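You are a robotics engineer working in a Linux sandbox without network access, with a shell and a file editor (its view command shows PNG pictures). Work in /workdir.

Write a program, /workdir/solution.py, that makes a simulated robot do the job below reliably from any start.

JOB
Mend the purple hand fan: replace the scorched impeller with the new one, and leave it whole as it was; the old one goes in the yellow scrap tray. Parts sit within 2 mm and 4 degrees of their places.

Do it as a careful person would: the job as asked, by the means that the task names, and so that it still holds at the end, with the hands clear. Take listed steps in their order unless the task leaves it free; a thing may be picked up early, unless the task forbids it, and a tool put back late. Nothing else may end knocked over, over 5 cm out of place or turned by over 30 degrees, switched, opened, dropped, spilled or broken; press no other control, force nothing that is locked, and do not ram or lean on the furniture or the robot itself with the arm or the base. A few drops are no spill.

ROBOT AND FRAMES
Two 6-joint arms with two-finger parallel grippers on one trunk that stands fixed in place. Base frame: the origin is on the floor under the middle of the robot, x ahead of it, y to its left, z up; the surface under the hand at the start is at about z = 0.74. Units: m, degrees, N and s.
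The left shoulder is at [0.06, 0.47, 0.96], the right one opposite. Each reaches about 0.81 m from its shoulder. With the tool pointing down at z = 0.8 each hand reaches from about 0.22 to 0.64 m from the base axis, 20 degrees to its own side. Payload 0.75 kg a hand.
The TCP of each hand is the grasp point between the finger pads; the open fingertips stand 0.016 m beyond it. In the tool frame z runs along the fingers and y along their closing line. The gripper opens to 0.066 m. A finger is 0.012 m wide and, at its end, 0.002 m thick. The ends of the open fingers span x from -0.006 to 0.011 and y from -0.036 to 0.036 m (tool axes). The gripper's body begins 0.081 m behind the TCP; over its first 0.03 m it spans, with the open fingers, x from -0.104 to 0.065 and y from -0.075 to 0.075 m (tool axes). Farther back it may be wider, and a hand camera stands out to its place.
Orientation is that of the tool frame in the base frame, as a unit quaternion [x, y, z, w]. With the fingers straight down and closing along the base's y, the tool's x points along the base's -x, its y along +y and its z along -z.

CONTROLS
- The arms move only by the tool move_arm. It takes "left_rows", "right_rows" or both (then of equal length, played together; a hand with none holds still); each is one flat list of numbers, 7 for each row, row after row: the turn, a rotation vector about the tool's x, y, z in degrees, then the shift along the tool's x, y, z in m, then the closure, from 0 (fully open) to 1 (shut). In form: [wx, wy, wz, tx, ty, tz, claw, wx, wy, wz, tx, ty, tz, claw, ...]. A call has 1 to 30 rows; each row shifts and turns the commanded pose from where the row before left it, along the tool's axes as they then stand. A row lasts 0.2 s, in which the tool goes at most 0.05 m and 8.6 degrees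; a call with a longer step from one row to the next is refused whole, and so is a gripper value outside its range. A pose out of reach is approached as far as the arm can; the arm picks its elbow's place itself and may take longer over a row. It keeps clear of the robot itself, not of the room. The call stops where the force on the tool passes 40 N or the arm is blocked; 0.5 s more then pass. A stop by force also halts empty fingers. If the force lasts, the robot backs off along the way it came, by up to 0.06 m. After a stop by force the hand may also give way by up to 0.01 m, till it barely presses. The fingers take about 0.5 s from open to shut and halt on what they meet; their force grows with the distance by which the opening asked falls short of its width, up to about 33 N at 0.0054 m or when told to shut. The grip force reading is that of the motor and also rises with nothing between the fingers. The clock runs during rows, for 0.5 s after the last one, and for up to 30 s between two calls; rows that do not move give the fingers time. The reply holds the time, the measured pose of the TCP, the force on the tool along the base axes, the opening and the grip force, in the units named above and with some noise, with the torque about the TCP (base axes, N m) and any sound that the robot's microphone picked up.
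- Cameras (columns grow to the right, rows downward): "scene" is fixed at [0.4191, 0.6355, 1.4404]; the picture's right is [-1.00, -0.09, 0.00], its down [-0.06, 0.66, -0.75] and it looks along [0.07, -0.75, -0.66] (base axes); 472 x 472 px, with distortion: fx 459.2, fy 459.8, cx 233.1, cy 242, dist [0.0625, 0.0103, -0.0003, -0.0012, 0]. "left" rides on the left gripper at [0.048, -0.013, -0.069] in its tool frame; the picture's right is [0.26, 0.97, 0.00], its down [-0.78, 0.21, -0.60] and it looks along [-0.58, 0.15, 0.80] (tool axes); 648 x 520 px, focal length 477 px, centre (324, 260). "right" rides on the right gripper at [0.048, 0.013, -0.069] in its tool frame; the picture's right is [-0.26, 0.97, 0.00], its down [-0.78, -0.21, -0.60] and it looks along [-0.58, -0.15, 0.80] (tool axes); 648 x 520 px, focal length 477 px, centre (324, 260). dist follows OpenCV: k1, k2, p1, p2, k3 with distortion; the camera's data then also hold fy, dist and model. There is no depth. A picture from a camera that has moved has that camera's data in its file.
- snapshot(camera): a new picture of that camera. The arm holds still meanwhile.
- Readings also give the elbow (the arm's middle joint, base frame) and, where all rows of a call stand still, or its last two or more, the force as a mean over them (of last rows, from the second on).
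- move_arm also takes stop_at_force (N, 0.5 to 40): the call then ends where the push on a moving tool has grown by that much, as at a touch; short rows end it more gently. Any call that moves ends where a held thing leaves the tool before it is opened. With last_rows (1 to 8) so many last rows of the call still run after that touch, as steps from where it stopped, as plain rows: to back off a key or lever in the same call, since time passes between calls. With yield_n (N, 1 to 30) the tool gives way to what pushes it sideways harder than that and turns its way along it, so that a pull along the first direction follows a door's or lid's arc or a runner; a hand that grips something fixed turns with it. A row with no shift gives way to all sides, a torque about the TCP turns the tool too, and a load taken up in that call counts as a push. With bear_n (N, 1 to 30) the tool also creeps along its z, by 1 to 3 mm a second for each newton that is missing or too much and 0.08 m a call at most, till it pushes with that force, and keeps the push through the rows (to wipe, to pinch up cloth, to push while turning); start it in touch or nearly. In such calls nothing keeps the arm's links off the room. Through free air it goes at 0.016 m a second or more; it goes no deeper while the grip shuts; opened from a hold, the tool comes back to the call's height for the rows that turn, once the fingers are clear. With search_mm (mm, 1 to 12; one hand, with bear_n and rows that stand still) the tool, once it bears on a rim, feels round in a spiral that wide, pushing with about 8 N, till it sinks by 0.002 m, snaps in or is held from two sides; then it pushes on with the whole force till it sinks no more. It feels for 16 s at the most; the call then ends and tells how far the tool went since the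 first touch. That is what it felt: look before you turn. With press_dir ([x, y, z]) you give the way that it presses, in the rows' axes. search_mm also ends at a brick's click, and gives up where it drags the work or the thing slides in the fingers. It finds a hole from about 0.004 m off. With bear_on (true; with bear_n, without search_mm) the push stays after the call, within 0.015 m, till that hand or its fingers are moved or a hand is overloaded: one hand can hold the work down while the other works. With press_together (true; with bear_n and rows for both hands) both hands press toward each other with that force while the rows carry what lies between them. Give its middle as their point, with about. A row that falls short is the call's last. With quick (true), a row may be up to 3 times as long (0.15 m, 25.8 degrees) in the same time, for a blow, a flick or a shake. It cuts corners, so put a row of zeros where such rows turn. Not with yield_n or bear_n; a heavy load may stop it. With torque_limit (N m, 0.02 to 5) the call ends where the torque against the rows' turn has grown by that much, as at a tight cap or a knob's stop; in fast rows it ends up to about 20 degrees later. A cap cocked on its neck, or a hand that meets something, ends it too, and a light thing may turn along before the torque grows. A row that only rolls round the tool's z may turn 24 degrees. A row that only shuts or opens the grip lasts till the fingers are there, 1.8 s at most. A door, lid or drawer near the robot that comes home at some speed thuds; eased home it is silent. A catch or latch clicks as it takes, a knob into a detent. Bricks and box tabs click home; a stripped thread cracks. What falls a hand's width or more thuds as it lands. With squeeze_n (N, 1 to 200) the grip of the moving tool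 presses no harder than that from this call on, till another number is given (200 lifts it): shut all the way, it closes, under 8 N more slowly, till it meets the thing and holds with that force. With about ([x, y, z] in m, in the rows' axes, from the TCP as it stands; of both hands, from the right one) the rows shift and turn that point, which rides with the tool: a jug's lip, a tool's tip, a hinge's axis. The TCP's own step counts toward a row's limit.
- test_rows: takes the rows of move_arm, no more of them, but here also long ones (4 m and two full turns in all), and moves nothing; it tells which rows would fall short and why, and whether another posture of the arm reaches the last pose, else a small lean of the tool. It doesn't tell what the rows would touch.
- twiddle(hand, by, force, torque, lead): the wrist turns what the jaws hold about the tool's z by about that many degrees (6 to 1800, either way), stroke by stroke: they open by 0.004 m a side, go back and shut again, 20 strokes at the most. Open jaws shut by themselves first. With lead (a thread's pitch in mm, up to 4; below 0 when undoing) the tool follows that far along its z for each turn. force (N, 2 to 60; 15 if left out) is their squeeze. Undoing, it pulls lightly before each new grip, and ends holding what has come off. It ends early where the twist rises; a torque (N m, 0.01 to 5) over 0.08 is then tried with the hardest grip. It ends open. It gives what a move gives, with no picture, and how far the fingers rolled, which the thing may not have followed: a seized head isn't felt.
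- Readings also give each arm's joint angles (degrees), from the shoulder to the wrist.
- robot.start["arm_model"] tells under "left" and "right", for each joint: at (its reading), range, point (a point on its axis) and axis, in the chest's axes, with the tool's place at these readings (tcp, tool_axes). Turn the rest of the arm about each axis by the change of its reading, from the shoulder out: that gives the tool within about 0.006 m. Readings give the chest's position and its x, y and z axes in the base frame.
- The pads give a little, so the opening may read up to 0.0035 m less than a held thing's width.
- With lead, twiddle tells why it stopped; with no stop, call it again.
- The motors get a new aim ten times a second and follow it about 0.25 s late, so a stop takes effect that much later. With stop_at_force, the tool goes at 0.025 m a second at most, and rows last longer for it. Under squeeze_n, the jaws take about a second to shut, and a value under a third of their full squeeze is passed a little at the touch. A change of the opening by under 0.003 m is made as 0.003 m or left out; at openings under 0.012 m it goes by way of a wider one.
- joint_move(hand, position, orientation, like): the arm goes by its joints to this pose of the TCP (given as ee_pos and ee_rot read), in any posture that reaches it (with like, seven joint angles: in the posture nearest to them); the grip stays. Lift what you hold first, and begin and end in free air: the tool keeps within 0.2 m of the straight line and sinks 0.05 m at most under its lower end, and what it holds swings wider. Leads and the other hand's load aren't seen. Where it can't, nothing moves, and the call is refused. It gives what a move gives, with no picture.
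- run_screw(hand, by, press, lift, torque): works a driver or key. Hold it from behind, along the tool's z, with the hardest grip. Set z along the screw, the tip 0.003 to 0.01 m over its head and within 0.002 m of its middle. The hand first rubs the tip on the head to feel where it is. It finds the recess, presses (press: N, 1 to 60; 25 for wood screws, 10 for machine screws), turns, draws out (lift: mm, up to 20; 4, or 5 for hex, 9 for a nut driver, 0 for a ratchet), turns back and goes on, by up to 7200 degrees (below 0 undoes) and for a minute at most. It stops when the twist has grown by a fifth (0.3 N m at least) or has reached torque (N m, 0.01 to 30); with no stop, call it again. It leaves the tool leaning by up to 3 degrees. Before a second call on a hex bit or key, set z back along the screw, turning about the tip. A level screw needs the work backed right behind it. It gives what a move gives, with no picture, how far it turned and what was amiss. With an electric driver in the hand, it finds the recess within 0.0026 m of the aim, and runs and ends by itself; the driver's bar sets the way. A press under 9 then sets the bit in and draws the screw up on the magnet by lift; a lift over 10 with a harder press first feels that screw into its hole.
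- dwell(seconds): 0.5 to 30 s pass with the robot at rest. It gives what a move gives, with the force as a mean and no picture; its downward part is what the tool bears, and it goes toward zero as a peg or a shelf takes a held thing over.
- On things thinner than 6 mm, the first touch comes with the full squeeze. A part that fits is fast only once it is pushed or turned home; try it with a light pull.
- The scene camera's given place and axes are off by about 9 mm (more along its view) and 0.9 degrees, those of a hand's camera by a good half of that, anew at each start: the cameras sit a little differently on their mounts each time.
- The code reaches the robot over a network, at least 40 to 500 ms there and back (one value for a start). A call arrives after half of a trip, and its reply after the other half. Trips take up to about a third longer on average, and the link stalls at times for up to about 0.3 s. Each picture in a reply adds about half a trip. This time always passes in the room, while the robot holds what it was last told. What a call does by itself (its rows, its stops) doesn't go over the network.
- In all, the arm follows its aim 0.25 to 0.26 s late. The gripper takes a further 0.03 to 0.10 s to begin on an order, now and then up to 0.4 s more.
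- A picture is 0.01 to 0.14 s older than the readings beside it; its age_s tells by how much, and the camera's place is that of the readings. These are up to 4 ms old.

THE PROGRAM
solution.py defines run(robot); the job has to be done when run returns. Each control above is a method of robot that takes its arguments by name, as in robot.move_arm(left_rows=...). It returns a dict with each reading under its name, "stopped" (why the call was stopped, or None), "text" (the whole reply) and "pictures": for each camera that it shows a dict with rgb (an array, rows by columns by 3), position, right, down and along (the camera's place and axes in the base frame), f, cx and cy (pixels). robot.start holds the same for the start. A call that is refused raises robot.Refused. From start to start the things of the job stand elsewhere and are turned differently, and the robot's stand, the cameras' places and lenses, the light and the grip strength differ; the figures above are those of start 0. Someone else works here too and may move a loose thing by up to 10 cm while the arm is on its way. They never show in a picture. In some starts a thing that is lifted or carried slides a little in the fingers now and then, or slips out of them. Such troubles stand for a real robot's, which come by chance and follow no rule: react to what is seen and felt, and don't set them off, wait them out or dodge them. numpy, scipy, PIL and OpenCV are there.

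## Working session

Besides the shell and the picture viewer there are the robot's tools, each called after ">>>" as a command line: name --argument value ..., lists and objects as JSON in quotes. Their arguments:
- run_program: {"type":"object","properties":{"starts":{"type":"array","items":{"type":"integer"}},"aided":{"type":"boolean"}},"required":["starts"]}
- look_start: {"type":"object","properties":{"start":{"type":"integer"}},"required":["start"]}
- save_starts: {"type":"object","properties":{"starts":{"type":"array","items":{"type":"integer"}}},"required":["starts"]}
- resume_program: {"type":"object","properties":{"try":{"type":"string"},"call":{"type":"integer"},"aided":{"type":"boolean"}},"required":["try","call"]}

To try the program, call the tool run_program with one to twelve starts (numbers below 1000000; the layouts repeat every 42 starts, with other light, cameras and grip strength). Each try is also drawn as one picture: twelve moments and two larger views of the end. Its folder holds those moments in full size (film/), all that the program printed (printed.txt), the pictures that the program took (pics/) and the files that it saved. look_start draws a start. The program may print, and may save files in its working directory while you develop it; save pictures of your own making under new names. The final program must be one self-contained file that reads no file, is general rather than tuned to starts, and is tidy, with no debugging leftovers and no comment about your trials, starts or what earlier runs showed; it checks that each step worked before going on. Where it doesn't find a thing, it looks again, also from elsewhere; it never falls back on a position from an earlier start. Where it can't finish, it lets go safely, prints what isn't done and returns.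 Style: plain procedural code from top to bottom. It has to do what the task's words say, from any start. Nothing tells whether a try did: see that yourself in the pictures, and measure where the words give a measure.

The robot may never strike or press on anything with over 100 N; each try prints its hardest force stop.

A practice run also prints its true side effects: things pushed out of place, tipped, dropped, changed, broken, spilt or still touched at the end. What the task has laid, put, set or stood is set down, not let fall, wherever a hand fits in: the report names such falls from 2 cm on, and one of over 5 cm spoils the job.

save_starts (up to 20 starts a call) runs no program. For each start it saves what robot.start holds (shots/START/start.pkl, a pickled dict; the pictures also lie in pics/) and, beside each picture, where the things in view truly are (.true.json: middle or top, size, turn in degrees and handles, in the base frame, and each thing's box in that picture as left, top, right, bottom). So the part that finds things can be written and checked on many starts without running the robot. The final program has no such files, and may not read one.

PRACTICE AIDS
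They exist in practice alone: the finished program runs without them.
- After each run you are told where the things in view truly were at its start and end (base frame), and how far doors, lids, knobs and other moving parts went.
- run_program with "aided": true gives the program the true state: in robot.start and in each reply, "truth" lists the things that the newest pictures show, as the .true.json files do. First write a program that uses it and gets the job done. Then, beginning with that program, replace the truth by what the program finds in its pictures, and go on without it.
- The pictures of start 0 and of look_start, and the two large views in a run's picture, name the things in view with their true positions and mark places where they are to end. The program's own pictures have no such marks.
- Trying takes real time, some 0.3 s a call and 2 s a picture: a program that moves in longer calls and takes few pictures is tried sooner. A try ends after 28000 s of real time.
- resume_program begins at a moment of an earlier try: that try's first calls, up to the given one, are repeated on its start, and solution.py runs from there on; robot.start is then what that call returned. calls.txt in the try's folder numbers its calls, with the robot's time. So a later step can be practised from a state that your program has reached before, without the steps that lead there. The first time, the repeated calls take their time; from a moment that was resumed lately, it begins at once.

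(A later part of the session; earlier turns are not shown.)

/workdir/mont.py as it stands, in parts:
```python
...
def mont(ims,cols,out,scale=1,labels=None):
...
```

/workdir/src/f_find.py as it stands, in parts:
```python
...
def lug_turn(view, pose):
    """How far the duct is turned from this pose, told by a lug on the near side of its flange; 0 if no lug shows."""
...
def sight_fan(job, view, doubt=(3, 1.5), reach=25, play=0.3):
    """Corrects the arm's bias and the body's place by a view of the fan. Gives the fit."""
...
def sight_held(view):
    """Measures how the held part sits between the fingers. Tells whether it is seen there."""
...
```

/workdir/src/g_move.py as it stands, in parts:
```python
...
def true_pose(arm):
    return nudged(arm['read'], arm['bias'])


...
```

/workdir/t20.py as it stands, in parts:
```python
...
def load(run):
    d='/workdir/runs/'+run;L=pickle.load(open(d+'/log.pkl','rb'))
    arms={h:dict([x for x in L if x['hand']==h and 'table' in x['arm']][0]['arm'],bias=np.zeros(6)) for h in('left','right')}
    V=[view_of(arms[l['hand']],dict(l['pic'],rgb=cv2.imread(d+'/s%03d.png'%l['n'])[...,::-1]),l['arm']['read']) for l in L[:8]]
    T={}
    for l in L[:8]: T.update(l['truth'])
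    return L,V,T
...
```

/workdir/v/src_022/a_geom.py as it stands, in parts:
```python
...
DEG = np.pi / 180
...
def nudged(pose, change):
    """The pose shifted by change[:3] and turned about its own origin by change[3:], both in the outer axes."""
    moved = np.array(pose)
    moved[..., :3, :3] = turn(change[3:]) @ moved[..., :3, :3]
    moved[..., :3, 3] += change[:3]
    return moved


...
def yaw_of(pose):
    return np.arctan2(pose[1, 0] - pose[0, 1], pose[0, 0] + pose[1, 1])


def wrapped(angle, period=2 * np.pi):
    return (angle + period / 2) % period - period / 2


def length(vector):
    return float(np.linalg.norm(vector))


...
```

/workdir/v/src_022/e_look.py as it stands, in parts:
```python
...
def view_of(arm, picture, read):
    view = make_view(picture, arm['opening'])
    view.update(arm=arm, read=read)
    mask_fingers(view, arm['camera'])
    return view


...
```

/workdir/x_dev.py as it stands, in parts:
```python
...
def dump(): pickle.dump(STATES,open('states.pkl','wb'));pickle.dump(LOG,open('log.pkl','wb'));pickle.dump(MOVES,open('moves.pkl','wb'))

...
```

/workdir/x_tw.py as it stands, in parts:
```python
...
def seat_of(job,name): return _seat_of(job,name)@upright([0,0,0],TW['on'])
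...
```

>>> run_program --starts '[126,127,128,129,130,131,132,133,134,135,136,137]'

```text
start 126: the program ran to its end; ended at 461 s after 304 calls; force stops 0; side effects: none; picture: runs/028_start126/film.png
truly, at the start (base frame, m): air duct middle [0.455, 0.095, 0.792], turned -90.0 degrees; new impeller middle [0.58, 0.071, 0.747], turned -72.0 degrees; rear cup middle [0.455, 0.095, 0.796], turned -90.0 degrees; scorched impeller middle [0.455, 0.095, 0.791], turned -90.0 degrees; yellow scrap tray top [0.57, -0.055, 0.744], turned -90.0 degrees; rejected hand fan middle [0.455, 0.038, 0.768], turned -90.0 degrees; yellow scrap tray middle [0.57, -0.055, 0.752], turned -90.0 degrees
truly, at the end (base frame, m): air duct middle [0.455, 0.095, 0.792], turned -90.0 degrees; new impeller middle [0.456, 0.095, 0.791], turned -90.0 degrees; rear cup middle [0.456, 0.095, 0.796], turned -91.0 degrees; scorched impeller middle [0.574, -0.056, 0.751], turned -134.0 degrees; yellow scrap tray top [0.57, -0.055, 0.744], turned -90.0 degrees; guide pillar middle [0.56, -0.377, 0.766], turned -90.0 degrees; guide pillar middle [0.56, -0.422, 0.766], turned -90.0 degrees; guide pillar middle [0.56, -0.467, 0.766], turned -90.0 degrees; pillar block middle [0.56, -0.445, 0.748], turned -90.0 degrees; guide pillar middle [0.56, -0.512, 0.766], turned -90.0 degrees; rejected hand fan middle [0.456, 0.038, 0.768], turned -90.0 degrees
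Trouble: the cup slipped out of the fingers
The fan is mended and the scorched impeller lies in the tray.

start 127: the program ran to its end; ended at 438 s after 315 calls; force stops 0; side effects: none; picture: runs/028_start127/film.png
truly, at the start (base frame, m): air duct middle [0.455, 0.095, 0.792], turned -90.0 degrees; new impeller middle [0.495, -0.203, 0.747], turned 137.0 degrees; rear cup middle [0.455, 0.095, 0.796], turned -90.0 degrees; scorched impeller middle [0.455, 0.095, 0.791], turned -90.0 degrees; yellow scrap tray top [0.57, -0.055, 0.744], turned -90.0 degrees; rejected hand fan middle [0.455, 0.038, 0.768], turned -90.0 degrees; yellow scrap tray middle [0.57, -0.055, 0.752], turned -90.0 degrees
truly, at the end (base frame, m): air duct middle [0.455, 0.095, 0.792], turned -90.0 degrees; new impeller middle [0.455, 0.094, 0.791], turned 167.0 degrees; rear cup middle [0.455, 0.094, 0.796], turned -90.0 degrees; scorched impeller middle [0.577, -0.054, 0.751], turned -120.0 degrees; yellow scrap tray top [0.569, -0.054, 0.744], turned -90.0 degrees; guide pillar middle [0.56, -0.378, 0.766], turned -90.0 degrees; guide pillar middle [0.56, -0.423, 0.766], turned -90.0 degrees; guide pillar middle [0.56, -0.468, 0.766], turned -90.0 degrees; pillar block middle [0.56, -0.445, 0.748], turned -90.0 degrees; guide pillar middle [0.56, -0.513, 0.766], turned -90.0 degrees; rejected hand fan middle [0.455, 0.037, 0.768], turned -90.0 degrees; core insert middle [0.645, -0.43, 0.756], turned -90.0 degrees
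The fan is mended and the scorched impeller lies in the tray.

start 128: the program ran to its end; ended at 386 s after 262 calls; force stops 0; side effects: none; picture: runs/028_start128/film.png
truly, at the start (base frame, m): air duct middle [0.405, 0.095, 0.792], turned -90.0 degrees; new impeller middle [0.25, 0.003, 0.747], turned -24.0 degrees; rear cup middle [0.405, 0.095, 0.796], turned -90.0 degrees; scorched impeller middle [0.405, 0.095, 0.791], turned -90.0 degrees; yellow scrap tray top [0.52, -0.055, 0.744], turned -90.0 degrees; rejected hand fan middle [0.405, 0.038, 0.768], turned -90.0 degrees; yellow scrap tray middle [0.52, -0.055, 0.752], turned -90.0 degrees
truly, at the end (base frame, m): air duct middle [0.404, 0.095, 0.792], turned -89.0 degrees; new impeller middle [0.405, 0.095, 0.791], turned 65.0 degrees; rear cup middle [0.405, 0.095, 0.796], turned -90.0 degrees; scorched impeller middle [0.54, -0.065, 0.751], turned -93.0 degrees; yellow scrap tray top [0.522, -0.055, 0.744], turned -90.0 degrees; guide pillar middle [0.51, -0.377, 0.766], turned -90.0 degrees; guide pillar middle [0.51, -0.422, 0.766], turned -90.0 degrees; guide pillar middle [0.51, -0.467, 0.766], turned -90.0 degrees; pillar block middle [0.51, -0.445, 0.748], turned -90.0 degrees; guide pillar middle [0.51, -0.512, 0.766], turned -90.0 degrees; core insert middle [0.595, -0.43, 0.756], turned -90.0 degrees; rejected hand fan middle [0.405, 0.038, 0.768], turned -90.0 degrees; core insert middle [0.595, -0.505, 0.756], turned -90.0 degrees
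The fan is mended and the scorched impeller lies in the tray.

start 129: the program ran to its end; ended at 388 s after 243 calls; force stops 0; side effects: none; picture: runs/028_start129/film.png
truly, at the start (base frame, m): air duct middle [0.405, 0.145, 0.792], turned -90.0 degrees; new impeller middle [0.352, -0.093, 0.747], turned 118.0 degrees; rear cup middle [0.405, 0.145, 0.796], turned -90.0 degrees; scorched impeller middle [0.405, 0.145, 0.791], turned -90.0 degrees; yellow scrap tray top [0.52, -0.005, 0.744], turned -90.0 degrees; rejected hand fan middle [0.405, 0.088, 0.768], turned -90.0 degrees; yellow scrap tray middle [0.52, -0.005, 0.752], turned -90.0 degrees; guide pillar middle [0.51, -0.328, 0.766], turned -90.0 degrees; guide pillar middle [0.51, -0.373, 0.766], turned -90.0 degrees; pillar block middle [0.51, -0.395, 0.748], turned -90.0 degrees; guide pillar middle [0.51, -0.418, 0.766], turned -90.0 degrees; core insert middle [0.595, -0.38, 0.756], turned -90.0 degrees
truly, at the end (base frame, m): air duct middle [0.406, 0.145, 0.792], turned -91.0 degrees; new impeller middle [0.406, 0.145, 0.791], turned 115.0 degrees; rear cup middle [0.406, 0.145, 0.796], turned -90.0 degrees; scorched impeller middle [0.531, -0.005, 0.751], turned -76.0 degrees; yellow scrap tray top [0.521, -0.007, 0.744], turned -90.0 degrees; guide pillar middle [0.51, -0.373, 0.766], turned -90.0 degrees; guide pillar middle [0.51, -0.328, 0.766], turned -90.0 degrees; guide pillar middle [0.51, -0.418, 0.766], turned -90.0 degrees; guide pillar middle [0.51, -0.463, 0.766], turned -90.0 degrees; pillar block middle [0.51, -0.395, 0.748], turned -90.0 degrees; rejected hand fan middle [0.405, 0.088, 0.768], turned -90.0 degrees; core insert middle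 [0.595, -0.38, 0.756], turned -90.0 degrees; core insert middle [0.595, -0.455, 0.756], turned -90.0 degrees
The fan is mended and the scorched impeller lies in the tray.

start 130: the program ran to its end; ended at 489 s after 307 calls; force stops 0; side effects: none; picture: runs/028_start130/film.png
truly, at the start (base frame, m): air duct middle [0.505, 0.095, 0.792], turned -90.0 degrees; new impeller middle [0.498, -0.121, 0.747], turned 156.0 degrees; rear cup middle [0.505, 0.095, 0.796], turned -90.0 degrees; scorched impeller middle [0.505, 0.095, 0.791], turned -90.0 degrees; yellow scrap tray top [0.62, -0.055, 0.744], turned -90.0 degrees; rejected hand fan middle [0.505, 0.038, 0.768], turned -90.0 degrees; yellow scrap tray middle [0.62, -0.055, 0.752], turned -90.0 degrees; guide pillar middle [0.61, -0.378, 0.766], turned -90.0 degrees
truly, at the end (base frame, m): air duct middle [0.505, 0.095, 0.792], turned -89.0 degrees; new impeller middle [0.505, 0.095, 0.791], turned 166.0 degrees; rear cup middle [0.505, 0.095, 0.796], turned -90.0 degrees; scorched impeller middle [0.62, -0.052, 0.751], turned -130.0 degrees; yellow scrap tray top [0.619, -0.055, 0.744], turned -90.0 degrees; guide pillar middle [0.61, -0.378, 0.766], turned -90.0 degrees; guide pillar middle [0.61, -0.423, 0.766], turned -90.0 degrees; guide pillar middle [0.61, -0.468, 0.766], turned -90.0 degrees; pillar block middle [0.61, -0.445, 0.748], turned -90.0 degrees; guide pillar middle [0.61, -0.513, 0.766], turned -90.0 degrees
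The fan is mended and the scorched impeller lies in the tray.

start 131: the program ran to its end; ended at 340 s after 258 calls; force stops 0; side effects: none; picture: runs/028_start131/film.png
truly, at the start (base frame, m): air duct middle [0.405, 0.095, 0.792], turned -90.0 degrees; new impeller middle [0.299, 0.001, 0.747], turned 123.0 degrees; rear cup middle [0.405, 0.095, 0.796], turned -90.0 degrees; scorched impeller middle [0.405, 0.095, 0.791], turned -90.0 degrees; yellow scrap tray top [0.52, -0.055, 0.744], turned -90.0 degrees; rejected hand fan middle [0.405, 0.038, 0.768], turned -90.0 degrees; yellow scrap tray middle [0.52, -0.055, 0.752], turned -90.0 degrees
truly, at the end (base frame, m): air duct middle [0.405, 0.095, 0.792], turned -89.0 degrees; new impeller middle [0.405, 0.095, 0.791], turned 115.0 degrees; rear cup middle [0.405, 0.095, 0.796], turned -90.0 degrees; scorched impeller middle [0.535, -0.06, 0.751], turned -94.0 degrees; yellow scrap tray top [0.519, -0.053, 0.744], turned -90.0 degrees; guide pillar middle [0.51, -0.378, 0.766], turned -90.0 degrees; guide pillar middle [0.51, -0.423, 0.766], turned -90.0 degrees; guide pillar middle [0.51, -0.468, 0.766], turned -90.0 degrees; pillar block middle [0.51, -0.445, 0.748], turned -90.0 degrees; guide pillar middle [0.51, -0.513, 0.766], turned -90.0 degrees; core insert middle [0.595, -0.43, 0.756], turned -90.0 degrees; rejected hand fan middle [0.405, 0.038, 0.768], turned -90.0 degrees; core insert middle [0.595, -0.505, 0.756], turned -90.0 degrees
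The fan is mended and the scorched impeller lies in the tray.

start 132: the program ran to its end; ended at 398 s after 271 calls; force stops 0; side effects: none; picture: runs/028_start132/film.png
truly, at the start (base frame, m): air duct middle [0.455, 0.145, 0.792], turned -90.0 degrees; new impeller middle [0.357, 0.092, 0.747], turned -139.0 degrees; rear cup middle [0.455, 0.145, 0.796], turned -90.0 degrees; scorched impeller middle [0.455, 0.145, 0.791], turned -90.0 degrees; yellow scrap tray top [0.57, -0.005, 0.744], turned -90.0 degrees; rejected hand fan middle [0.455, 0.088, 0.768], turned -90.0 degrees; yellow scrap tray middle [0.57, -0.005, 0.752], turned -90.0 degrees; guide pillar middle [0.56, -0.327, 0.766], turned -90.0 degrees
truly, at the end (base frame, m): air duct middle [0.456, 0.145, 0.792], turned -92.0 degrees; new impeller middle [0.456, 0.145, 0.791], turned -141.0 degrees; rear cup middle [0.456, 0.145, 0.796], turned -91.0 degrees; scorched impeller middle [0.592, -0.023, 0.751], turned -90.0 degrees; yellow scrap tray top [0.575, -0.003, 0.744], turned -89.0 degrees; guide pillar middle [0.56, -0.372, 0.766], turned -90.0 degrees; guide pillar middle [0.56, -0.327, 0.766], turned -90.0 degrees; guide pillar middle [0.56, -0.417, 0.766], turned -90.0 degrees; pillar block middle [0.56, -0.395, 0.748], turned -90.0 degrees; guide pillar middle [0.56, -0.462, 0.766], turned -90.0 degrees; rejected hand fan middle [0.455, 0.088, 0.768], turned -90.0 degrees; core insert middle [0.645, -0.38, 0.756], turned -90.0 degrees
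The fan is mended and the scorched impeller lies in the tray.

start 133: the program ran to its end; ended at 397 s after 249 calls; force stops 0; side effects: none; picture: runs/028_start133/film.png
truly, at the start (base frame, m): air duct middle [0.455, 0.145, 0.792], turned -90.0 degrees; new impeller middle [0.495, 0.252, 0.747], turned 121.0 degrees; rear cup middle [0.455, 0.145, 0.796], turned -90.0 degrees; scorched impeller middle [0.455, 0.145, 0.791], turned -90.0 degrees; yellow scrap tray top [0.57, -0.005, 0.744], turned -90.0 degrees; rejected hand fan middle [0.455, 0.088, 0.768], turned -90.0 degrees; yellow scrap tray middle [0.57, -0.005, 0.752], turned -90.0 degrees
truly, at the end (base frame, m): air duct middle [0.456, 0.145, 0.792], turned -89.0 degrees; new impeller middle [0.456, 0.145, 0.791], turned 115.0 degrees; rear cup middle [0.456, 0.145, 0.796], turned -91.0 degrees; scorched impeller middle [0.584, -0.003, 0.751], turned -86.0 degrees; yellow scrap tray top [0.567, -0.002, 0.744], turned -90.0 degrees; guide pillar middle [0.56, -0.373, 0.766], turned -90.0 degrees; guide pillar middle [0.56, -0.328, 0.766], turned -90.0 degrees; guide pillar middle [0.56, -0.418, 0.766], turned -90.0 degrees; guide pillar middle [0.56, -0.463, 0.766], turned -90.0 degrees; pillar block middle [0.56, -0.395, 0.748], turned -90.0 degrees; rejected hand fan middle [0.456, 0.088, 0.768], turned -90.0 degrees; core insert middle [0.645, -0.38, 0.756], turned -90.0 degrees
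The fan is mended and the scorched impeller lies in the tray.

start 134: the program ran to its end; ended at 399 s after 238 calls; force stops 0; side effects: none; picture: runs/028_start134/film.png
truly, at the start (base frame, m): air duct middle [0.355, 0.095, 0.792], turned -90.0 degrees; new impeller middle [0.465, 0.181, 0.747], turned -47.0 degrees; rear cup middle [0.355, 0.095, 0.796], turned -90.0 degrees; scorched impeller middle [0.355, 0.095, 0.791], turned -90.0 degrees; yellow scrap tray top [0.47, -0.055, 0.744], turned -90.0 degrees; rejected hand fan middle [0.355, 0.038, 0.768], turned -90.0 degrees; yellow scrap tray middle [0.47, -0.055, 0.752], turned -90.0 degrees; hand fan leaflet middle [0.669, 0.022, 0.873], turned -90.0 degrees; guide pillar middle [0.46, -0.378, 0.766], turned -90.0 degrees; guide pillar middle [0.46, -0.423, 0.766], turned -90.0 degrees
truly, at the end (base frame, m): air duct middle [0.356, 0.095, 0.792], turned -90.0 degrees; new impeller middle [0.356, 0.095, 0.791], turned -39.0 degrees; rear cup middle [0.356, 0.095, 0.796], turned -90.0 degrees; scorched impeller middle [0.481, -0.059, 0.751], turned -82.0 degrees; yellow scrap tray top [0.468, -0.056, 0.744], turned -90.0 degrees; guide pillar middle [0.46, -0.378, 0.766], turned -90.0 degrees; guide pillar middle [0.46, -0.423, 0.766], turned -90.0 degrees; guide pillar middle [0.46, -0.468, 0.766], turned -90.0 degrees; pillar block middle [0.46, -0.445, 0.748], turned -90.0 degrees; guide pillar middle [0.46, -0.513, 0.766], turned -90.0 degrees; core insert middle [0.545, -0.43, 0.756], turned -90.0 degrees; core insert middle [0.545, -0.505, 0.756], turned -90.0 degrees; rejected hand fan middle [0.355, 0.038, 0.768], turned -90.0 degrees; yellow scrap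 tray middle [0.468, -0.056, 0.752], turned -90.0 degrees
The fan is mended and the scorched impeller lies in the tray.

start 135: the program ran to its end; ended at 474 s after 284 calls; force stops 0; side effects: none; picture: runs/028_start135/film.png
truly, at the start (base frame, m): air duct middle [0.455, 0.045, 0.792], turned -90.0 degrees; new impeller middle [0.358, -0.166, 0.747], turned -164.0 degrees; rear cup middle [0.455, 0.045, 0.796], turned -90.0 degrees; scorched impeller middle [0.455, 0.045, 0.791], turned -90.0 degrees; yellow scrap tray top [0.344, 0.02, 0.744], turned -9.0 degrees; yellow scrap tray middle [0.344, 0.02, 0.752], turned -9.0 degrees; rejected hand fan middle [0.455, -0.012, 0.768], turned -90.0 degrees; hand fan leaflet middle [0.675, -0.088, 0.873], turned -111.0 degrees
truly, at the end (base frame, m): air duct middle [0.455, 0.045, 0.792], turned -90.0 degrees; new impeller middle [0.455, 0.045, 0.791], turned -142.0 degrees; rear cup middle [0.455, 0.045, 0.796], turned -90.0 degrees; scorched impeller middle [0.344, 0.018, 0.751], turned -134.0 degrees; guide pillar middle [0.56, -0.427, 0.766], turned -90.0 degrees; guide pillar middle [0.56, -0.472, 0.766], turned -90.0 degrees; guide pillar middle [0.56, -0.517, 0.766], turned -90.0 degrees; pillar block middle [0.56, -0.495, 0.748], turned -90.0 degrees; guide pillar middle [0.56, -0.562, 0.766], turned -90.0 degrees; yellow scrap tray middle [0.344, 0.019, 0.752], turned -9.0 degrees
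The fan is mended and the scorched impeller lies in the tray.

start 136: the program ran to its end; ended at 441 s after 303 calls; force stops 0; side effects: none; picture: runs/028_start136/film.png
truly, at the start (base frame, m): air duct middle [0.455, 0.045, 0.792], turned -90.0 degrees; new impeller middle [0.349, -0.3, 0.747], turned 94.0 degrees; rear cup middle [0.455, 0.045, 0.796], turned -90.0 degrees; scorched impeller middle [0.455, 0.045, 0.791], turned -90.0 degrees; yellow scrap tray top [0.57, -0.105, 0.744], turned -90.0 degrees; rejected hand fan middle [0.455, -0.012, 0.768], turned -90.0 degrees; yellow scrap tray middle [0.57, -0.105, 0.752], turned -90.0 degrees; guide pillar middle [0.56, -0.428, 0.766], turned -90.0 degrees; guide pillar middle [0.56, -0.473, 0.766], turned -90.0 degrees; pillar block middle [0.56, -0.495, 0.748], turned -90.0 degrees
truly, at the end (base frame, m): air duct middle [0.455, 0.045, 0.792], turned -95.0 degrees; new impeller middle [0.455, 0.044, 0.791], turned 115.0 degrees; rear cup middle [0.455, 0.044, 0.796], turned -90.0 degrees; scorched impeller middle [0.58, -0.105, 0.751], turned -154.0 degrees; yellow scrap tray top [0.57, -0.105, 0.744], turned -90.0 degrees; guide pillar middle [0.56, -0.428, 0.766], turned -90.0 degrees; guide pillar middle [0.56, -0.473, 0.766], turned -90.0 degrees; guide pillar middle [0.56, -0.518, 0.766], turned -90.0 degrees; pillar block middle [0.56, -0.495, 0.748], turned -90.0 degrees; guide pillar middle [0.56, -0.563, 0.766], turned -90.0 degrees
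Trouble: the duct slipped out of the fingers
The fan is mended and the scorched impeller lies in the tray.

start 137: the program ran to its end; ended at 337 s after 250 calls; force stops 0; side effects: none; picture: runs/028_start137/film.png
truly, at the start (base frame, m): air duct middle [0.405, 0.145, 0.792], turned -90.0 degrees; new impeller middle [0.237, 0.1, 0.747], turned 102.0 degrees; rear cup middle [0.405, 0.145, 0.796], turned -90.0 degrees; scorched impeller middle [0.405, 0.145, 0.791], turned -90.0 degrees; yellow scrap tray top [0.52, -0.005, 0.744], turned -90.0 degrees; rejected hand fan middle [0.405, 0.088, 0.768], turned -90.0 degrees; yellow scrap tray middle [0.52, -0.005, 0.752], turned -90.0 degrees; hand fan leaflet middle [0.687, 0.075, 0.873], turned -90.0 degrees
truly, at the end (base frame, m): air duct middle [0.405, 0.145, 0.792], turned -90.0 degrees; new impeller middle [0.406, 0.145, 0.791], turned 167.0 degrees; rear cup middle [0.406, 0.145, 0.796], turned -91.0 degrees; scorched impeller middle [0.531, -0.005, 0.751], turned -76.0 degrees; yellow scrap tray top [0.521, -0.006, 0.744], turned -90.0 degrees; guide pillar middle [0.51, -0.372, 0.766], turned -90.0 degrees; guide pillar middle [0.51, -0.327, 0.766], turned -90.0 degrees; guide pillar middle [0.51, -0.417, 0.766], turned -90.0 degrees; pillar block middle [0.51, -0.395, 0.748], turned -90.0 degrees; guide pillar middle [0.51, -0.462, 0.766], turned -90.0 degrees; rejected hand fan middle [0.405, 0.088, 0.768], turned -90.0 degrees; core insert middle [0.595, -0.38, 0.756], turned -90.0 degrees; core insert middle [0.595, -0.455, 0.756], turned -90.0 degrees
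The fan is mended and the scorched impeller lies in the tray.
```

View /workdir/runs/028_start136/film.png

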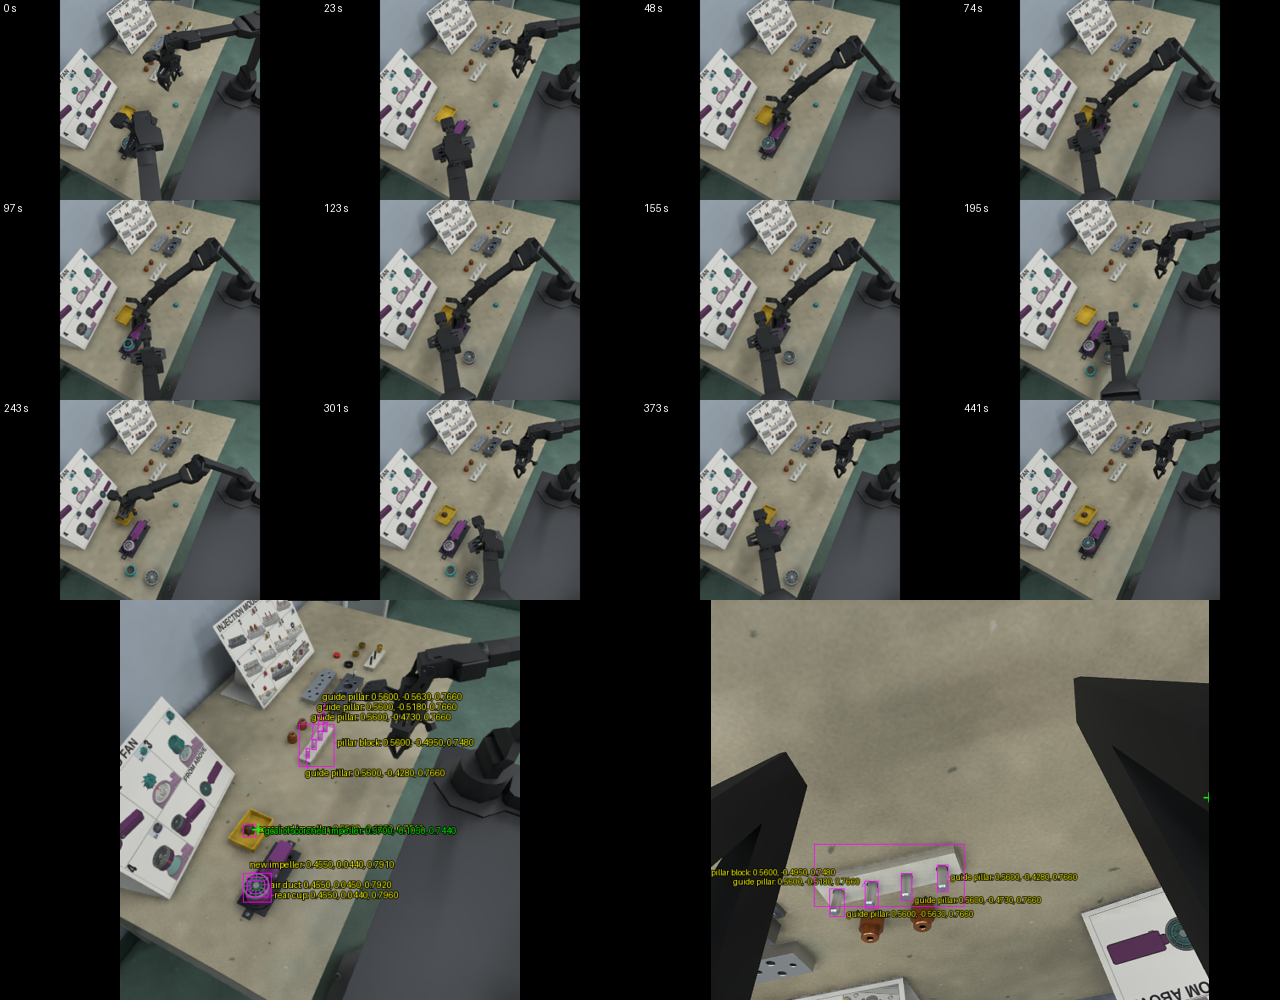

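```bash
cd /workdir; ls runs/028_start136 runs/028_start136/pics | head -130 | tr '\n' ' '; echo; grep -n "snapshot\|squeeze" runs/028_start136/calls.txt | cut -c1-110 | tr '\n' ';' | cut -c1-5000; echo; cat vw.py; cat mont.py
```

```text
runs/028_start136: calls.txt film film.png pics printed.txt solution.py  runs/028_start136/pics: 000_left.json 000_left.png 000_right.json 000_right.png 000_scene.json 000_scene.png 003_right.json 003_right.png 006_right.json 006_right.png 010_left.json 010_left.png 012_left.json 012_left.png 016_left.json 016_left.png 019_left.json 019_left.png 021_left.json 021_left.png 025_right.json 025_right.png 052_left.json 052_left.png 054_left.json 054_left.png 066_left.json 066_left.png 070_left.json 070_left.png 085_left.json 085_left.png 090_left.json 090_left.png 092_left.json 092_left.png 101_left.json 101_left.png 104_left.json 104_left.png 118_left.json 118_left.png 122_left.json 122_left.png 124_left.json 124_left.png 137_left.json 137_left.png 146_left.json 146_left.png 159_left.json 159_left.png 164_right.json 164_right.png 167_left.json 167_left.png 172_right.json 172_right.png 174_right.json 174_right.png 182_right.json 182_right.png 185_right.json 185_right.png 187_right.json 187_right.png 194_right.json 194_right.png 201_right.json 201_right.png 204_right.json 204_right.png 207_right.json 207_right.png 209_right.json 209_right.png 218_right.json 218_right.png 220_right.json 220_right.png 231_right.json 231_right.png 234_left.json 234_left.png 238_left.json 238_left.png 240_left.json 240_left.png 246_left.json 246_left.png 251_left.json 251_left.png 253_left.json 253_left.png 274_left.json 274_left.png 278_left.json 278_left.png 281_left.json 281_left.png 283_left.json 283_left.png 285_left.json 285_left.png 291_left.json 291_left.png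 300_left.json 300_left.png 302_left.json 302_left.png 305_left.json 305_left.png 307_left.json 307_left.png 310_left.json 310_left.png 312_left.json 312_left.png 321_left.json 321_left.png 324_left.json 
3:3 4.0 s snapshot;5:5 6.1 s snapshot;8:8 11.2 s snapshot;10:10 13.2 s snapshot;13:13 20.6 s snapshot;15:15 22.6 s snapshot;17:17 24.5 s snapshot;20:20 30.3 s snapshot;41:41 67.4 s snapshot;43:43 69.1 s snapshot;53:53 84.2 s snapshot;56:56 88.2 s snapshot;68:68 107.3 s snapshot;72:72 111.7 s snapshot;74:74 113.5 s snapshot;81:81 125.4 s snapshot;84:84 129.4 s snapshot;95:95 146.4 s snapshot;99:99 150.7 s snapshot;101:101 152.5 s snapshot;112:112 167.2 s snapshot;120:120 182.3 s snapshot;131:131 198.9 s snapshot;135:135 206.2 s snapshot;138:138 212.3 s snapshot;142:142 220.2 s snapshot;144:144 221.7 s snapshot;151:151 231.5 s snapshot;154:154 235.2 s snapshot;156:156 238.2 s snapshot;162:162 246.6 s snapshot;169:169 255.8 s snapshot;171:171 258.6 s snapshot;174:174 261.6 s snapshot;176:176 263.4 s snapshot;184:184 274.8 s snapshot;186:186 278.3 s snapshot;196:196 293.2 s snapshot;199:199 299.5 s snapshot;202:202 302.1 s snapshot;204:204 303.8 s snapshot;210:210 312.3 s snapshot;214:214 317.6 s snapshot;216:216 319.6 s snapshot;236:236 349.4 s snapshot;239:239 353.0 s snapshot;242:242 355.9 s snapshot;244:244 357.8 s snapshot;246:246 359.2 s snapshot;252:252 368.8 s snapshot;260:260 379.6 s snapshot;262:262 381.0 s snapshot;265:265 384.4 s snapshot;267:267 386.8 s snapshot;270:270 389.9 s snapshot;272:272 391.7 s snapshot;280:280 403.0 s snapshot;283:283 407.6 s snapshot;285:285 409.7 s snapshot;302:302 438.2 s snapshot;

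#!/usr/bin/env python3
"""vw.py RUN n n n ... [-c cols] [-s scale] [-z x0,y0,x1,y1] [-r raw]: hand pictures (upright) with last fits"""
import sys,glob,pickle,cv2,numpy as np
from mont import mont
a=sys.argv[1:];opt={}
for k in('-c','-s','-z','-r'):
    if k in a: i=a.index(k);opt[k]=a[i+1];del a[i:i+2]
d=glob.glob('/workdir/runs/%s*'%a[0])[0]
try: L=pickle.load(open(d+'/log.pkl','rb'))
except Exception: L=None
ims=[];sc=float(opt.get('-s',1))
for n in a[1:]:
    if n[0]=='f':
        im=cv2.imread(sorted(glob.glob(d+'/film/*'))[int(n[1:])]);ims.append(cv2.resize(im,None,fx=sc,fy=sc,interpolation=cv2.INTER_CUBIC));continue
    n=int(n);im=cv2.imread(d+'/s%03d.png'%n);im=(255*(im/255)**.7).astype('u1')
    im=cv2.resize(im,None,fx=sc,fy=sc,interpolation=cv2.INTER_CUBIC if sc>1 else cv2.INTER_AREA)
    if L and '-r' not in opt:
        best={}
        for name,p in L[n-1]['fits']:
            if name not in best or p[:,2].sum()>=best[name][:,2].sum(): best[name]=p
        for p in best.values():
            for u,v,m in p: cv2.circle(im,(int(((u+.5)*sc-.5)*16),int(((v+.5)*sc-.5)*16)),18,(0,255,0) if m else (0,0,255),-1,cv2.LINE_AA,4)
    im=cv2.rotate(im,cv2.ROTATE_180)
    if '-z' in opt:
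        x0,y0,x1,y1=[int(float(q)*sc) for q in opt['-z'].split(',')];im=im[y0:y1,x0:x1]
    ims.append(im)
mont(ims,int(opt.get('-c',min(len(ims),2))),'/workdir/v/o.png',labels=a[1:])
import sys,cv2,numpy as np
def mont(ims,cols,out,scale=1,labels=None):
    h=max(i.shape[0] for i in ims);w=max(i.shape[1] for i in ims)
    rows=(len(ims)+cols-1)//cols
    M=np.zeros((rows*h,cols*w,3),np.uint8)
    for k,i in enumerate(ims):
        i=i.copy()
        if labels: cv2.putText(i,str(labels[k]),(5,20),0,0.7,(0,0,255),2)
        M[k//cols*h:k//cols*h+i.shape[0],k%cols*w:k%cols*w+i.shape[1]]=i
    if scale!=1: M=cv2.resize(M,None,fx=scale,fy=scale,interpolation=cv2.INTER_AREA if scale<1 else cv2.INTER_CUBIC)
    cv2.imwrite(out,M)
```

```bash
cd /workdir; cat > pv.py <<'E'
#!/usr/bin/env python3
"""pv.py RUNDIR n n n [-c cols] [-s scale] [-z box]: pictures of an unaided try (upright)"""
import sys,glob,cv2,numpy as np
from mont import mont
a=sys.argv[1:];opt={}
for k in('-c','-s','-z'):
    if k in a: i=a.index(k);opt[k]=a[i+1];del a[i:i+2]
sc=float(opt.get('-s',1));ims=[]
for n in a[1:]:
    im=cv2.imread(glob.glob('/workdir/runs/%s/pics/%03d_*.png'%(a[0],int(n)))[0]);im=cv2.rotate((255*(im/255)**.7).astype('u1'),cv2.ROTATE_180)
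    if '-z' in opt:
        x0,y0,x1,y1=map(int,opt['-z'].split(','));im=im[y0:y1,x0:x1]
    ims.append(cv2.resize(im,None,fx=sc,fy=sc,interpolation=cv2.INTER_CUBIC if sc>1 else cv2.INTER_AREA))
mont(ims,int(opt.get('-c',2)),'/workdir/v/o.png',labels=a[1:])
E
chmod +x pv.py; ./pv.py 028_start136 90 92 101 104 118 122 124 278 281 283 285 291 300 302 305 307 -c 4 -s 0.55
```

```text
(no output)
```

View /workdir/v/o.png

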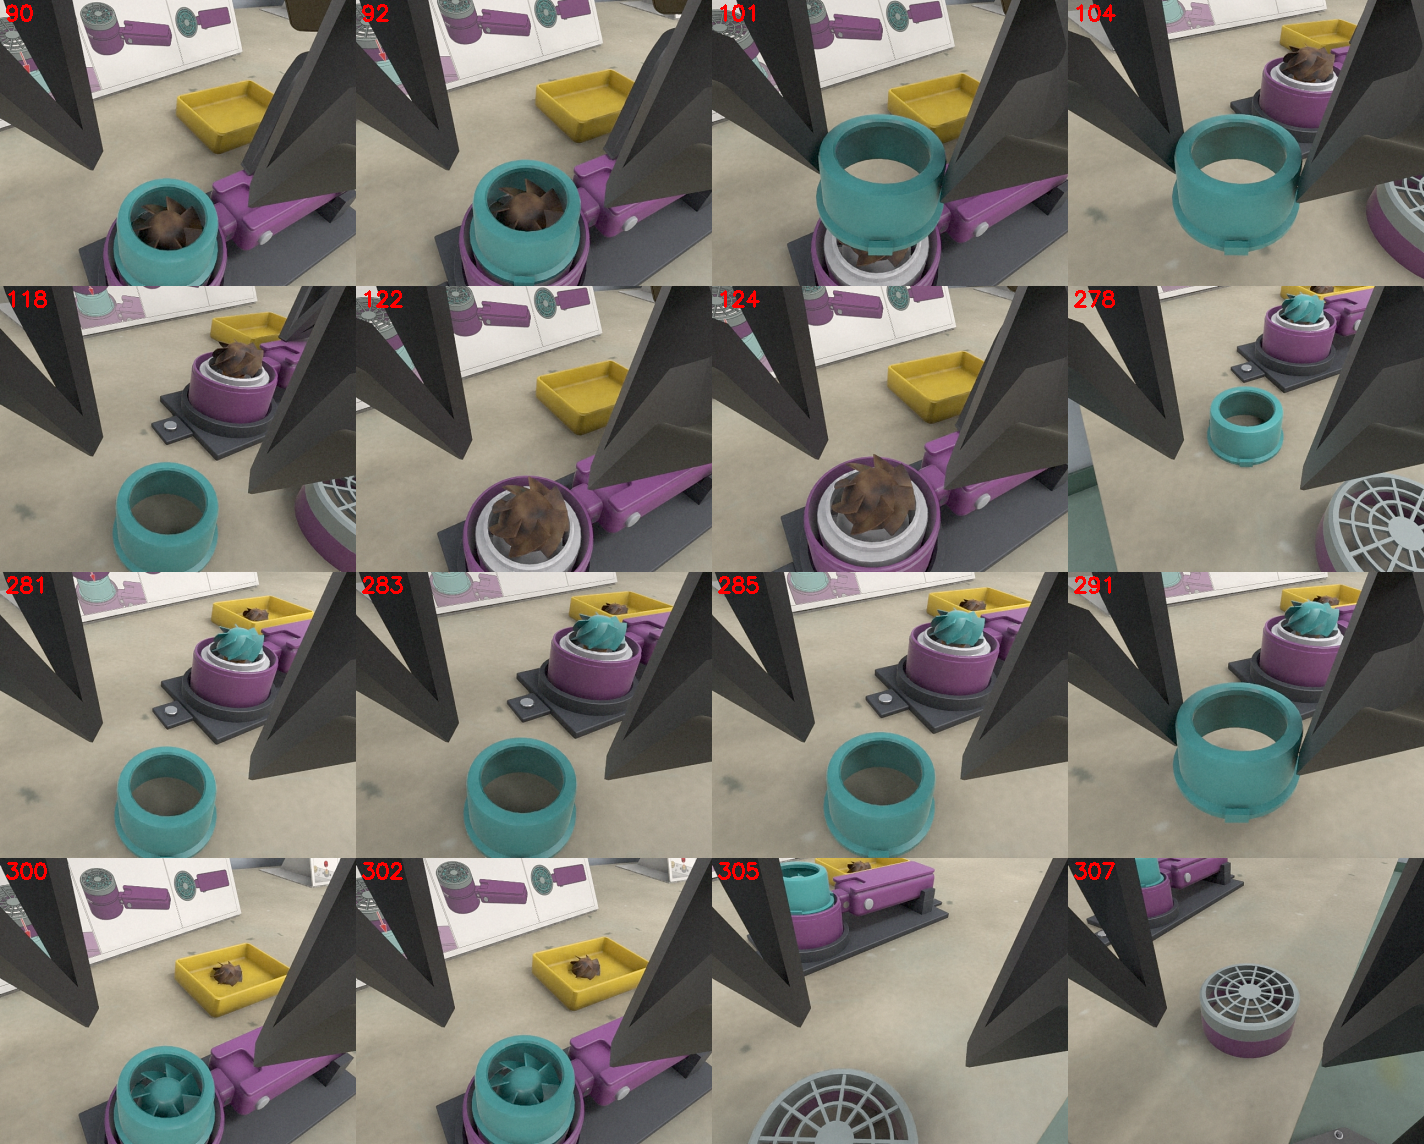

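```bash
cd /workdir; ./pv.py 028_start136 92 302 101 291 -c 2 -s 2.2 -z 170,230,470,520; sed -n 251,262p runs/028_start136/calls.txt | cut -c1-200; sed -n 40,60p runs/028_start126/calls.txt | cut -c1-100 | head -3
```

```text
251 368.7 s move_arm
252 368.8 s snapshot
253 370.6 s move_arm
254 373.3 s move_arm
255 374.8 s move_arm
256 376.2 s move_arm
257 377.3 s move_arm
258 378.5 s move_arm
259 379.5 s move_arm
260 379.6 s snapshot
261 380.9 s move_arm
262 381.0 s snapshot
40 63.5 s move_arm
41 64.6 s move_arm
42 65.7 s move_arm
```

View /workdir/v/o.png

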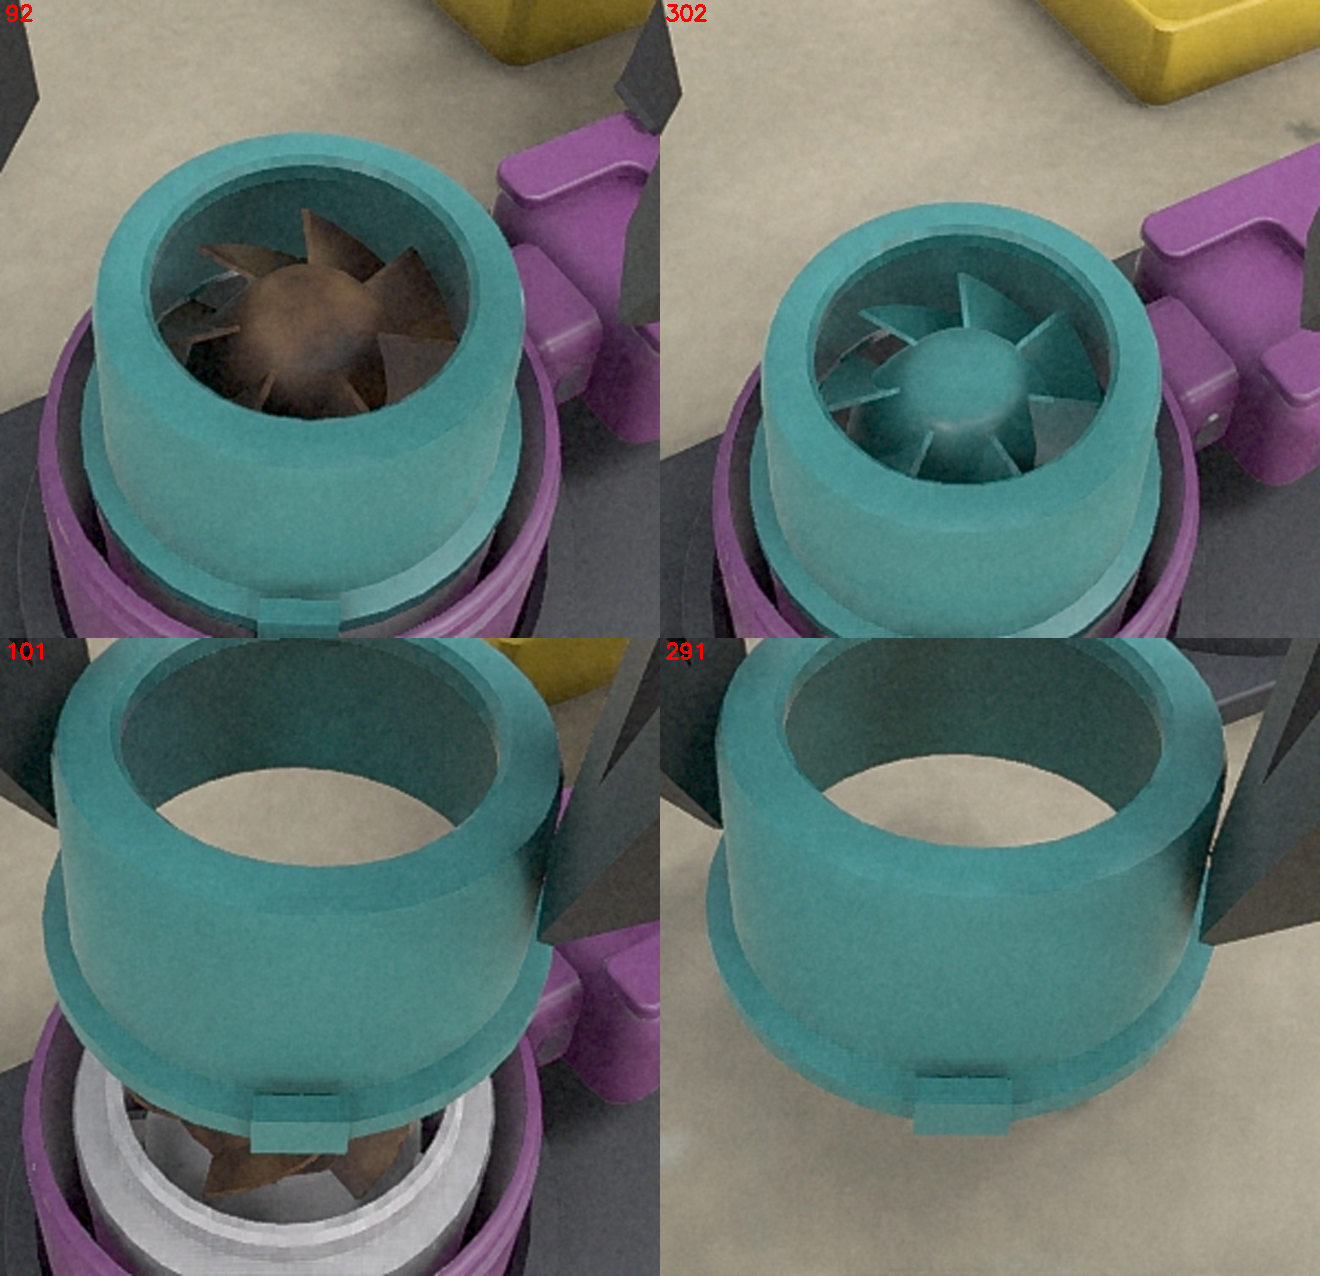

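```bash
cd /workdir; cat t25.py | head -40; python3 - <<'E'
import pickle
L=pickle.load(open('/workdir/runs/027_start96/log.pkl','rb'))
e=L[38];print(e.keys());print(e['truth'].get('air duct'));print(e['arm'].keys());print(e['job'].keys())
E
nproc
```

```text
from dev import *
import __main__
A=fake(0);L,R=A['left'],A['right']
def ez(arm,p): return ease_of(arm,np.array([p]))[0]/DEG
import dev
got=[]
dev.travel=lambda job,arm,pose:got.append(pose)
dev.look=lambda arm:None
for x in (.355,.455,.505):
  for y in (-.005,.095,.195):
    fx=upright([x,y,TABLE]);job=dict(left=L,right=R,fixture=fx,body=np.eye(4),fitted=['old impeller','duct','cup'],places={})
    out=[]
    for far in (.27,.33,.22):
        got.clear();look_at(job,R,carry(fx,[0,-.03,.03]),far)
        p=got[0] if got else None
        out.append('NONE' if p is None else '%s lean %.0f ease %.0f'%(np.round((p[:3,3]-fx[:3,3])/MM).astype(int),np.arccos(-p[2,2])/DEG,ez(R,p)))
    print(x,y,out)
dict_keys(['n', 'call', 'pic', 'hand', 'arm', 'job', 'truth', 'fits'])
{'name': 'air duct', 'centre': [0.405, 0.096, 0.821], 'size': [0.052, 0.052, 0.026], 'yaw': -89.0, 'tilt': 0, 'foot_top_z': [0.808, 0.834]}
dict_keys(['hand', 'side', 'zero', 'range', 'points', 'axes', 'tool', 'claw', 'bias', 'held', 'heard', 'pushing', 'camera', 'read', 'joints', 'opening', 'force', 'aim', 'table'])
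dict_keys(['fixture', 'body', 'fitted', 'tight', 'twists', 'places'])
2
```

```bash
cd /workdir; cat dev.py | head -30; cat > t28.py <<'E'
import glob,pickle,sys,cv2,numpy as np,types
src=''.join(open(f).read() for f in sorted(glob.glob('/workdir/src/[a-y]_*.py')));exec(src)
np.set_printoptions(precision=1,suppress=True,linewidth=200)
def entries(lo=20):
    for d in sorted(glob.glob('/workdir/runs/0[0-9][0-9]_start*')):
        if int(d.split('/')[-1][:3])<lo: continue
        try: L=pickle.load(open(d+'/log.pkl','rb'))
        except Exception: continue
        for e in L: yield d,e
def load(d,e):
    arm=dict(e['arm']);arm['held']=dict(arm['held']) if arm['held'] else None
    pic=dict(e['pic'],rgb=cv2.imread(d+'/s%03d.png'%e['n'])[...,::-1])
    job=dict(e['job']);job.setdefault('twists',{})
    return job,arm,view_of(arm,pic,arm['read'])
if __name__=='__main__':
  out=[]
  for d,e in entries(int(sys.argv[1])):
    t=e['truth'].get('air duct');a=e['arm'];j=e['job']
    if not t or j['fixture'] is None or e['hand']!='left': continue
    held=a['held'] and a['held']['name']=='duct'
    onfan=not a['held'] and j['fitted'][-1:]==['duct'] and length((a['read'][:3,3]-j['fixture'][:3,3])[:2])<.03
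    if not(held or onfan): continue
    job,arm,view=load(d,e)
    if held:
        if not sight_held(view): continue
        pose=true_pose(arm)@arm['held']['pose']
    else:
        r=sight_fan(job,view,play=1.0)
        if not r['good']: continue
        pose=seat_of(job,'duct')@nudged(np.eye(4),r['offset'])
    y=lug_turn(view,pose);base=yaw_of(job['fixture'])
    out.append((bool(held),y!=0,wrapped(yaw_of(pose)-base-(t['yaw']+90)*DEG,120*DEG)/DEG,wrapped(yaw_of(pose)+y-base-(t['yaw']+90)*DEG,120*DEG)/DEG,d[-11:],e['n']))
  pickle.dump(out,open('v/lug.pkl','wb'))
  for h in(True,False):
    o=[x for x in out if x[0]==h];s=[x for x in o if x[1]]
    a=np.array([x[2:4] for x in s]);print('held' if h else 'fan',len(o),'seen',len(s),'before',a[:,0].mean().round(2),a[:,0].std().round(2),'after',a[:,1].mean().round(2),a[:,1].std().round(2))
    print([(x[4],x[5],round(x[2],1),round(x[3],1)) for x in sorted(s,key=lambda x:-abs(x[3]))[:8]])
E
time python3 t28.py 23
```

```text
import glob,pickle,sys
for f in sorted(glob.glob('/workdir/src/[a-y]_*.py')): exec(compile(open(f).read(),f,'exec'))
from mont import mont
np.set_printoptions(precision=2,suppress=True,linewidth=170)
def draw(view,items,scale=1,gamma=.7,reach=2,rot=True):
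    im=(255*(view['rgb'][...,::-1]/255)**gamma).astype('u1').copy()
    im=cv2.resize(im,None,fx=scale,fy=scale,interpolation=cv2.INTER_CUBIC)
    for shape,pose,solids in items:
        t,u,n=outline(view,shape,pose,solids)
        if not len(t): continue
        o,c=nearest_steps(view,t[:,6].astype(int),u,n,reach)
        for p,nn,oo,cc in zip(u,n,o,c):
            q=(p+.5)*scale-.5
            col=(0,255,0) if abs(oo)<1 and cc>.2 else (0,0,255)
            cv2.circle(im,(int(q[0]*16),int(q[1]*16)),16,col,-1,cv2.LINE_AA,4)
    return cv2.rotate(im,cv2.ROTATE_180) if rot else im
class Rob: pass
def fake(start):
    r=Rob();r.start=pickle.load(open(f'/workdir/shots/{start%42}/start.pkl','rb'));return {h:make_arm(r,h) for h in('left','right')}
def survey_data(s,run='011'):
    L=pickle.load(open(f'/workdir/runs/{run}_start{s}/log.pkl','rb'));A=fake(s)
    T={t['name']:t for l in L for t in l['truth'] if 'centre' in t}
    for h,a in A.items(): assert calibrate_camera(a,[l['pic'] for l in L if l['hand']==h][:2]+[a['robot'].start['pictures'][h]])
    V=[view_of(A[l['hand']],l['pic'],l['read']) for l in L]
    for h,a in A.items(): a['table']=table_colour([v for v in V[:4] if v['arm'] is a])
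    return A,V,T
def fan_items(job,v,r,top):
    fx=inverse(nudged(v['read'],r['bias'])@v['arm']['camera'])@job['fixture']
    return fan_outlines(v,fx,fx@r['body'],top,r['offset'])
def scatter(x,y,c=None,title='',w=300,h=300):
held 148 seen 47 before -0.18 1.04 after 0.25 1.81
[('25_start100', 36, np.float64(-0.8), np.float64(-6.8)), ('025_start98', 37, np.float64(0.6), np.float64(4.6)), ('027_start97', 43, np.float64(-0.4), np.float64(-4.4)), ('023_start87', 37, np.float64(0.3), np.float64(-3.7)), ('027_start95', 43, np.float64(0.4), np.float64(-2.6)), ('023_start86', 37, np.float64(-0.6), np.float64(2.4)), ('023_start90', 37, np.float64(1.6), np.float64(-2.4)), ('023_start86', 17, np.float64(0.2), np.float64(2.2))]Traceback (most recent call last):
  File "/workdir/t28.py", line 36, in <module>
    a=np.array([x[2:4] for x in s]);print('held' if h else 'fan',len(o),'seen',len(s),'before',a[:,0].mean().round(2),a[:,0].std().round(2),'after',a[:,1].mean().round(2),a[:,1].std().round(2))
                                                                                               ~^^^^^
IndexError: too many indices for array: array is 1-dimensional, but 2 were indexed

real	0m29.152s
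user	0m27.233s
sys	0m1.434s
```

```bash
cd /workdir; cat x_tw.py; echo; cat x_inj.py; cat ed.py
```

```text
TW={'n':0,'on':0.0}
_insert=insert;_seat_of=seat_of
def seat_of(job,name): return _seat_of(job,name)@upright([0,0,0],TW['on'])
def insert(job,name):
    if name=='new impeller' and not TW['n']:
        TW['n']=1;TW['on']=np.random.default_rng(int(abs(job['robot'].start['left_ee_pos'][0])*1e4)).choice([6,-10,14,-19,24])*DEG;note('!! Trouble INJECTED twist',TW['on']/DEG)
    try: return _insert(job,name)
    finally: TW['on']=0.0


INJ={}
_glide=glide
def glide(arm,goal,stride=0.04):
    if 'rng' not in INJ: INJ.update(rng=np.random.default_rng(int(abs(arm['robot'].start['left_ee_pos'][0])*1e4)+SEED),n=0)
    far=length(miss_of(arm,goal)[:3])
    if arm['held'] and not arm['pushing'] and INJ['n']<1 and far>0.012 and arm['held']['name'] not in JOB['fitted'] and INJ['rng'].random()<RATE:
        INJ['n']+=1;mid=nudged(true_pose(arm),miss_of(arm,goal)*INJ['rng'].uniform(.2,.9));_glide(arm,mid,stride)
        note('!! Trouble INJECTED',arm['held']['name'],short(true_pose(arm)@arm['held']['pose']))
        set_opening(arm,min(arm['opening']+.006,OPEN));send(arm,[arm['aim']]*3);set_opening(arm,0);check_move(arm,True)
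    _glide(arm,goal,stride)
SEED=1;RATE=.07
def sub(p,a,b,n=1):
    s=open(p).read();assert s.count(a)>=1,(p,a);open(p,'w').write(s.replace(a,b) if n==0 else s.replace(a,b,n))
def cut(p,a,b,new):
    s=open(p).read();i=s.index(a);j=s.index(b,i) if b else len(s);open(p,'w').write(s[:i]+new+s[j:])
```

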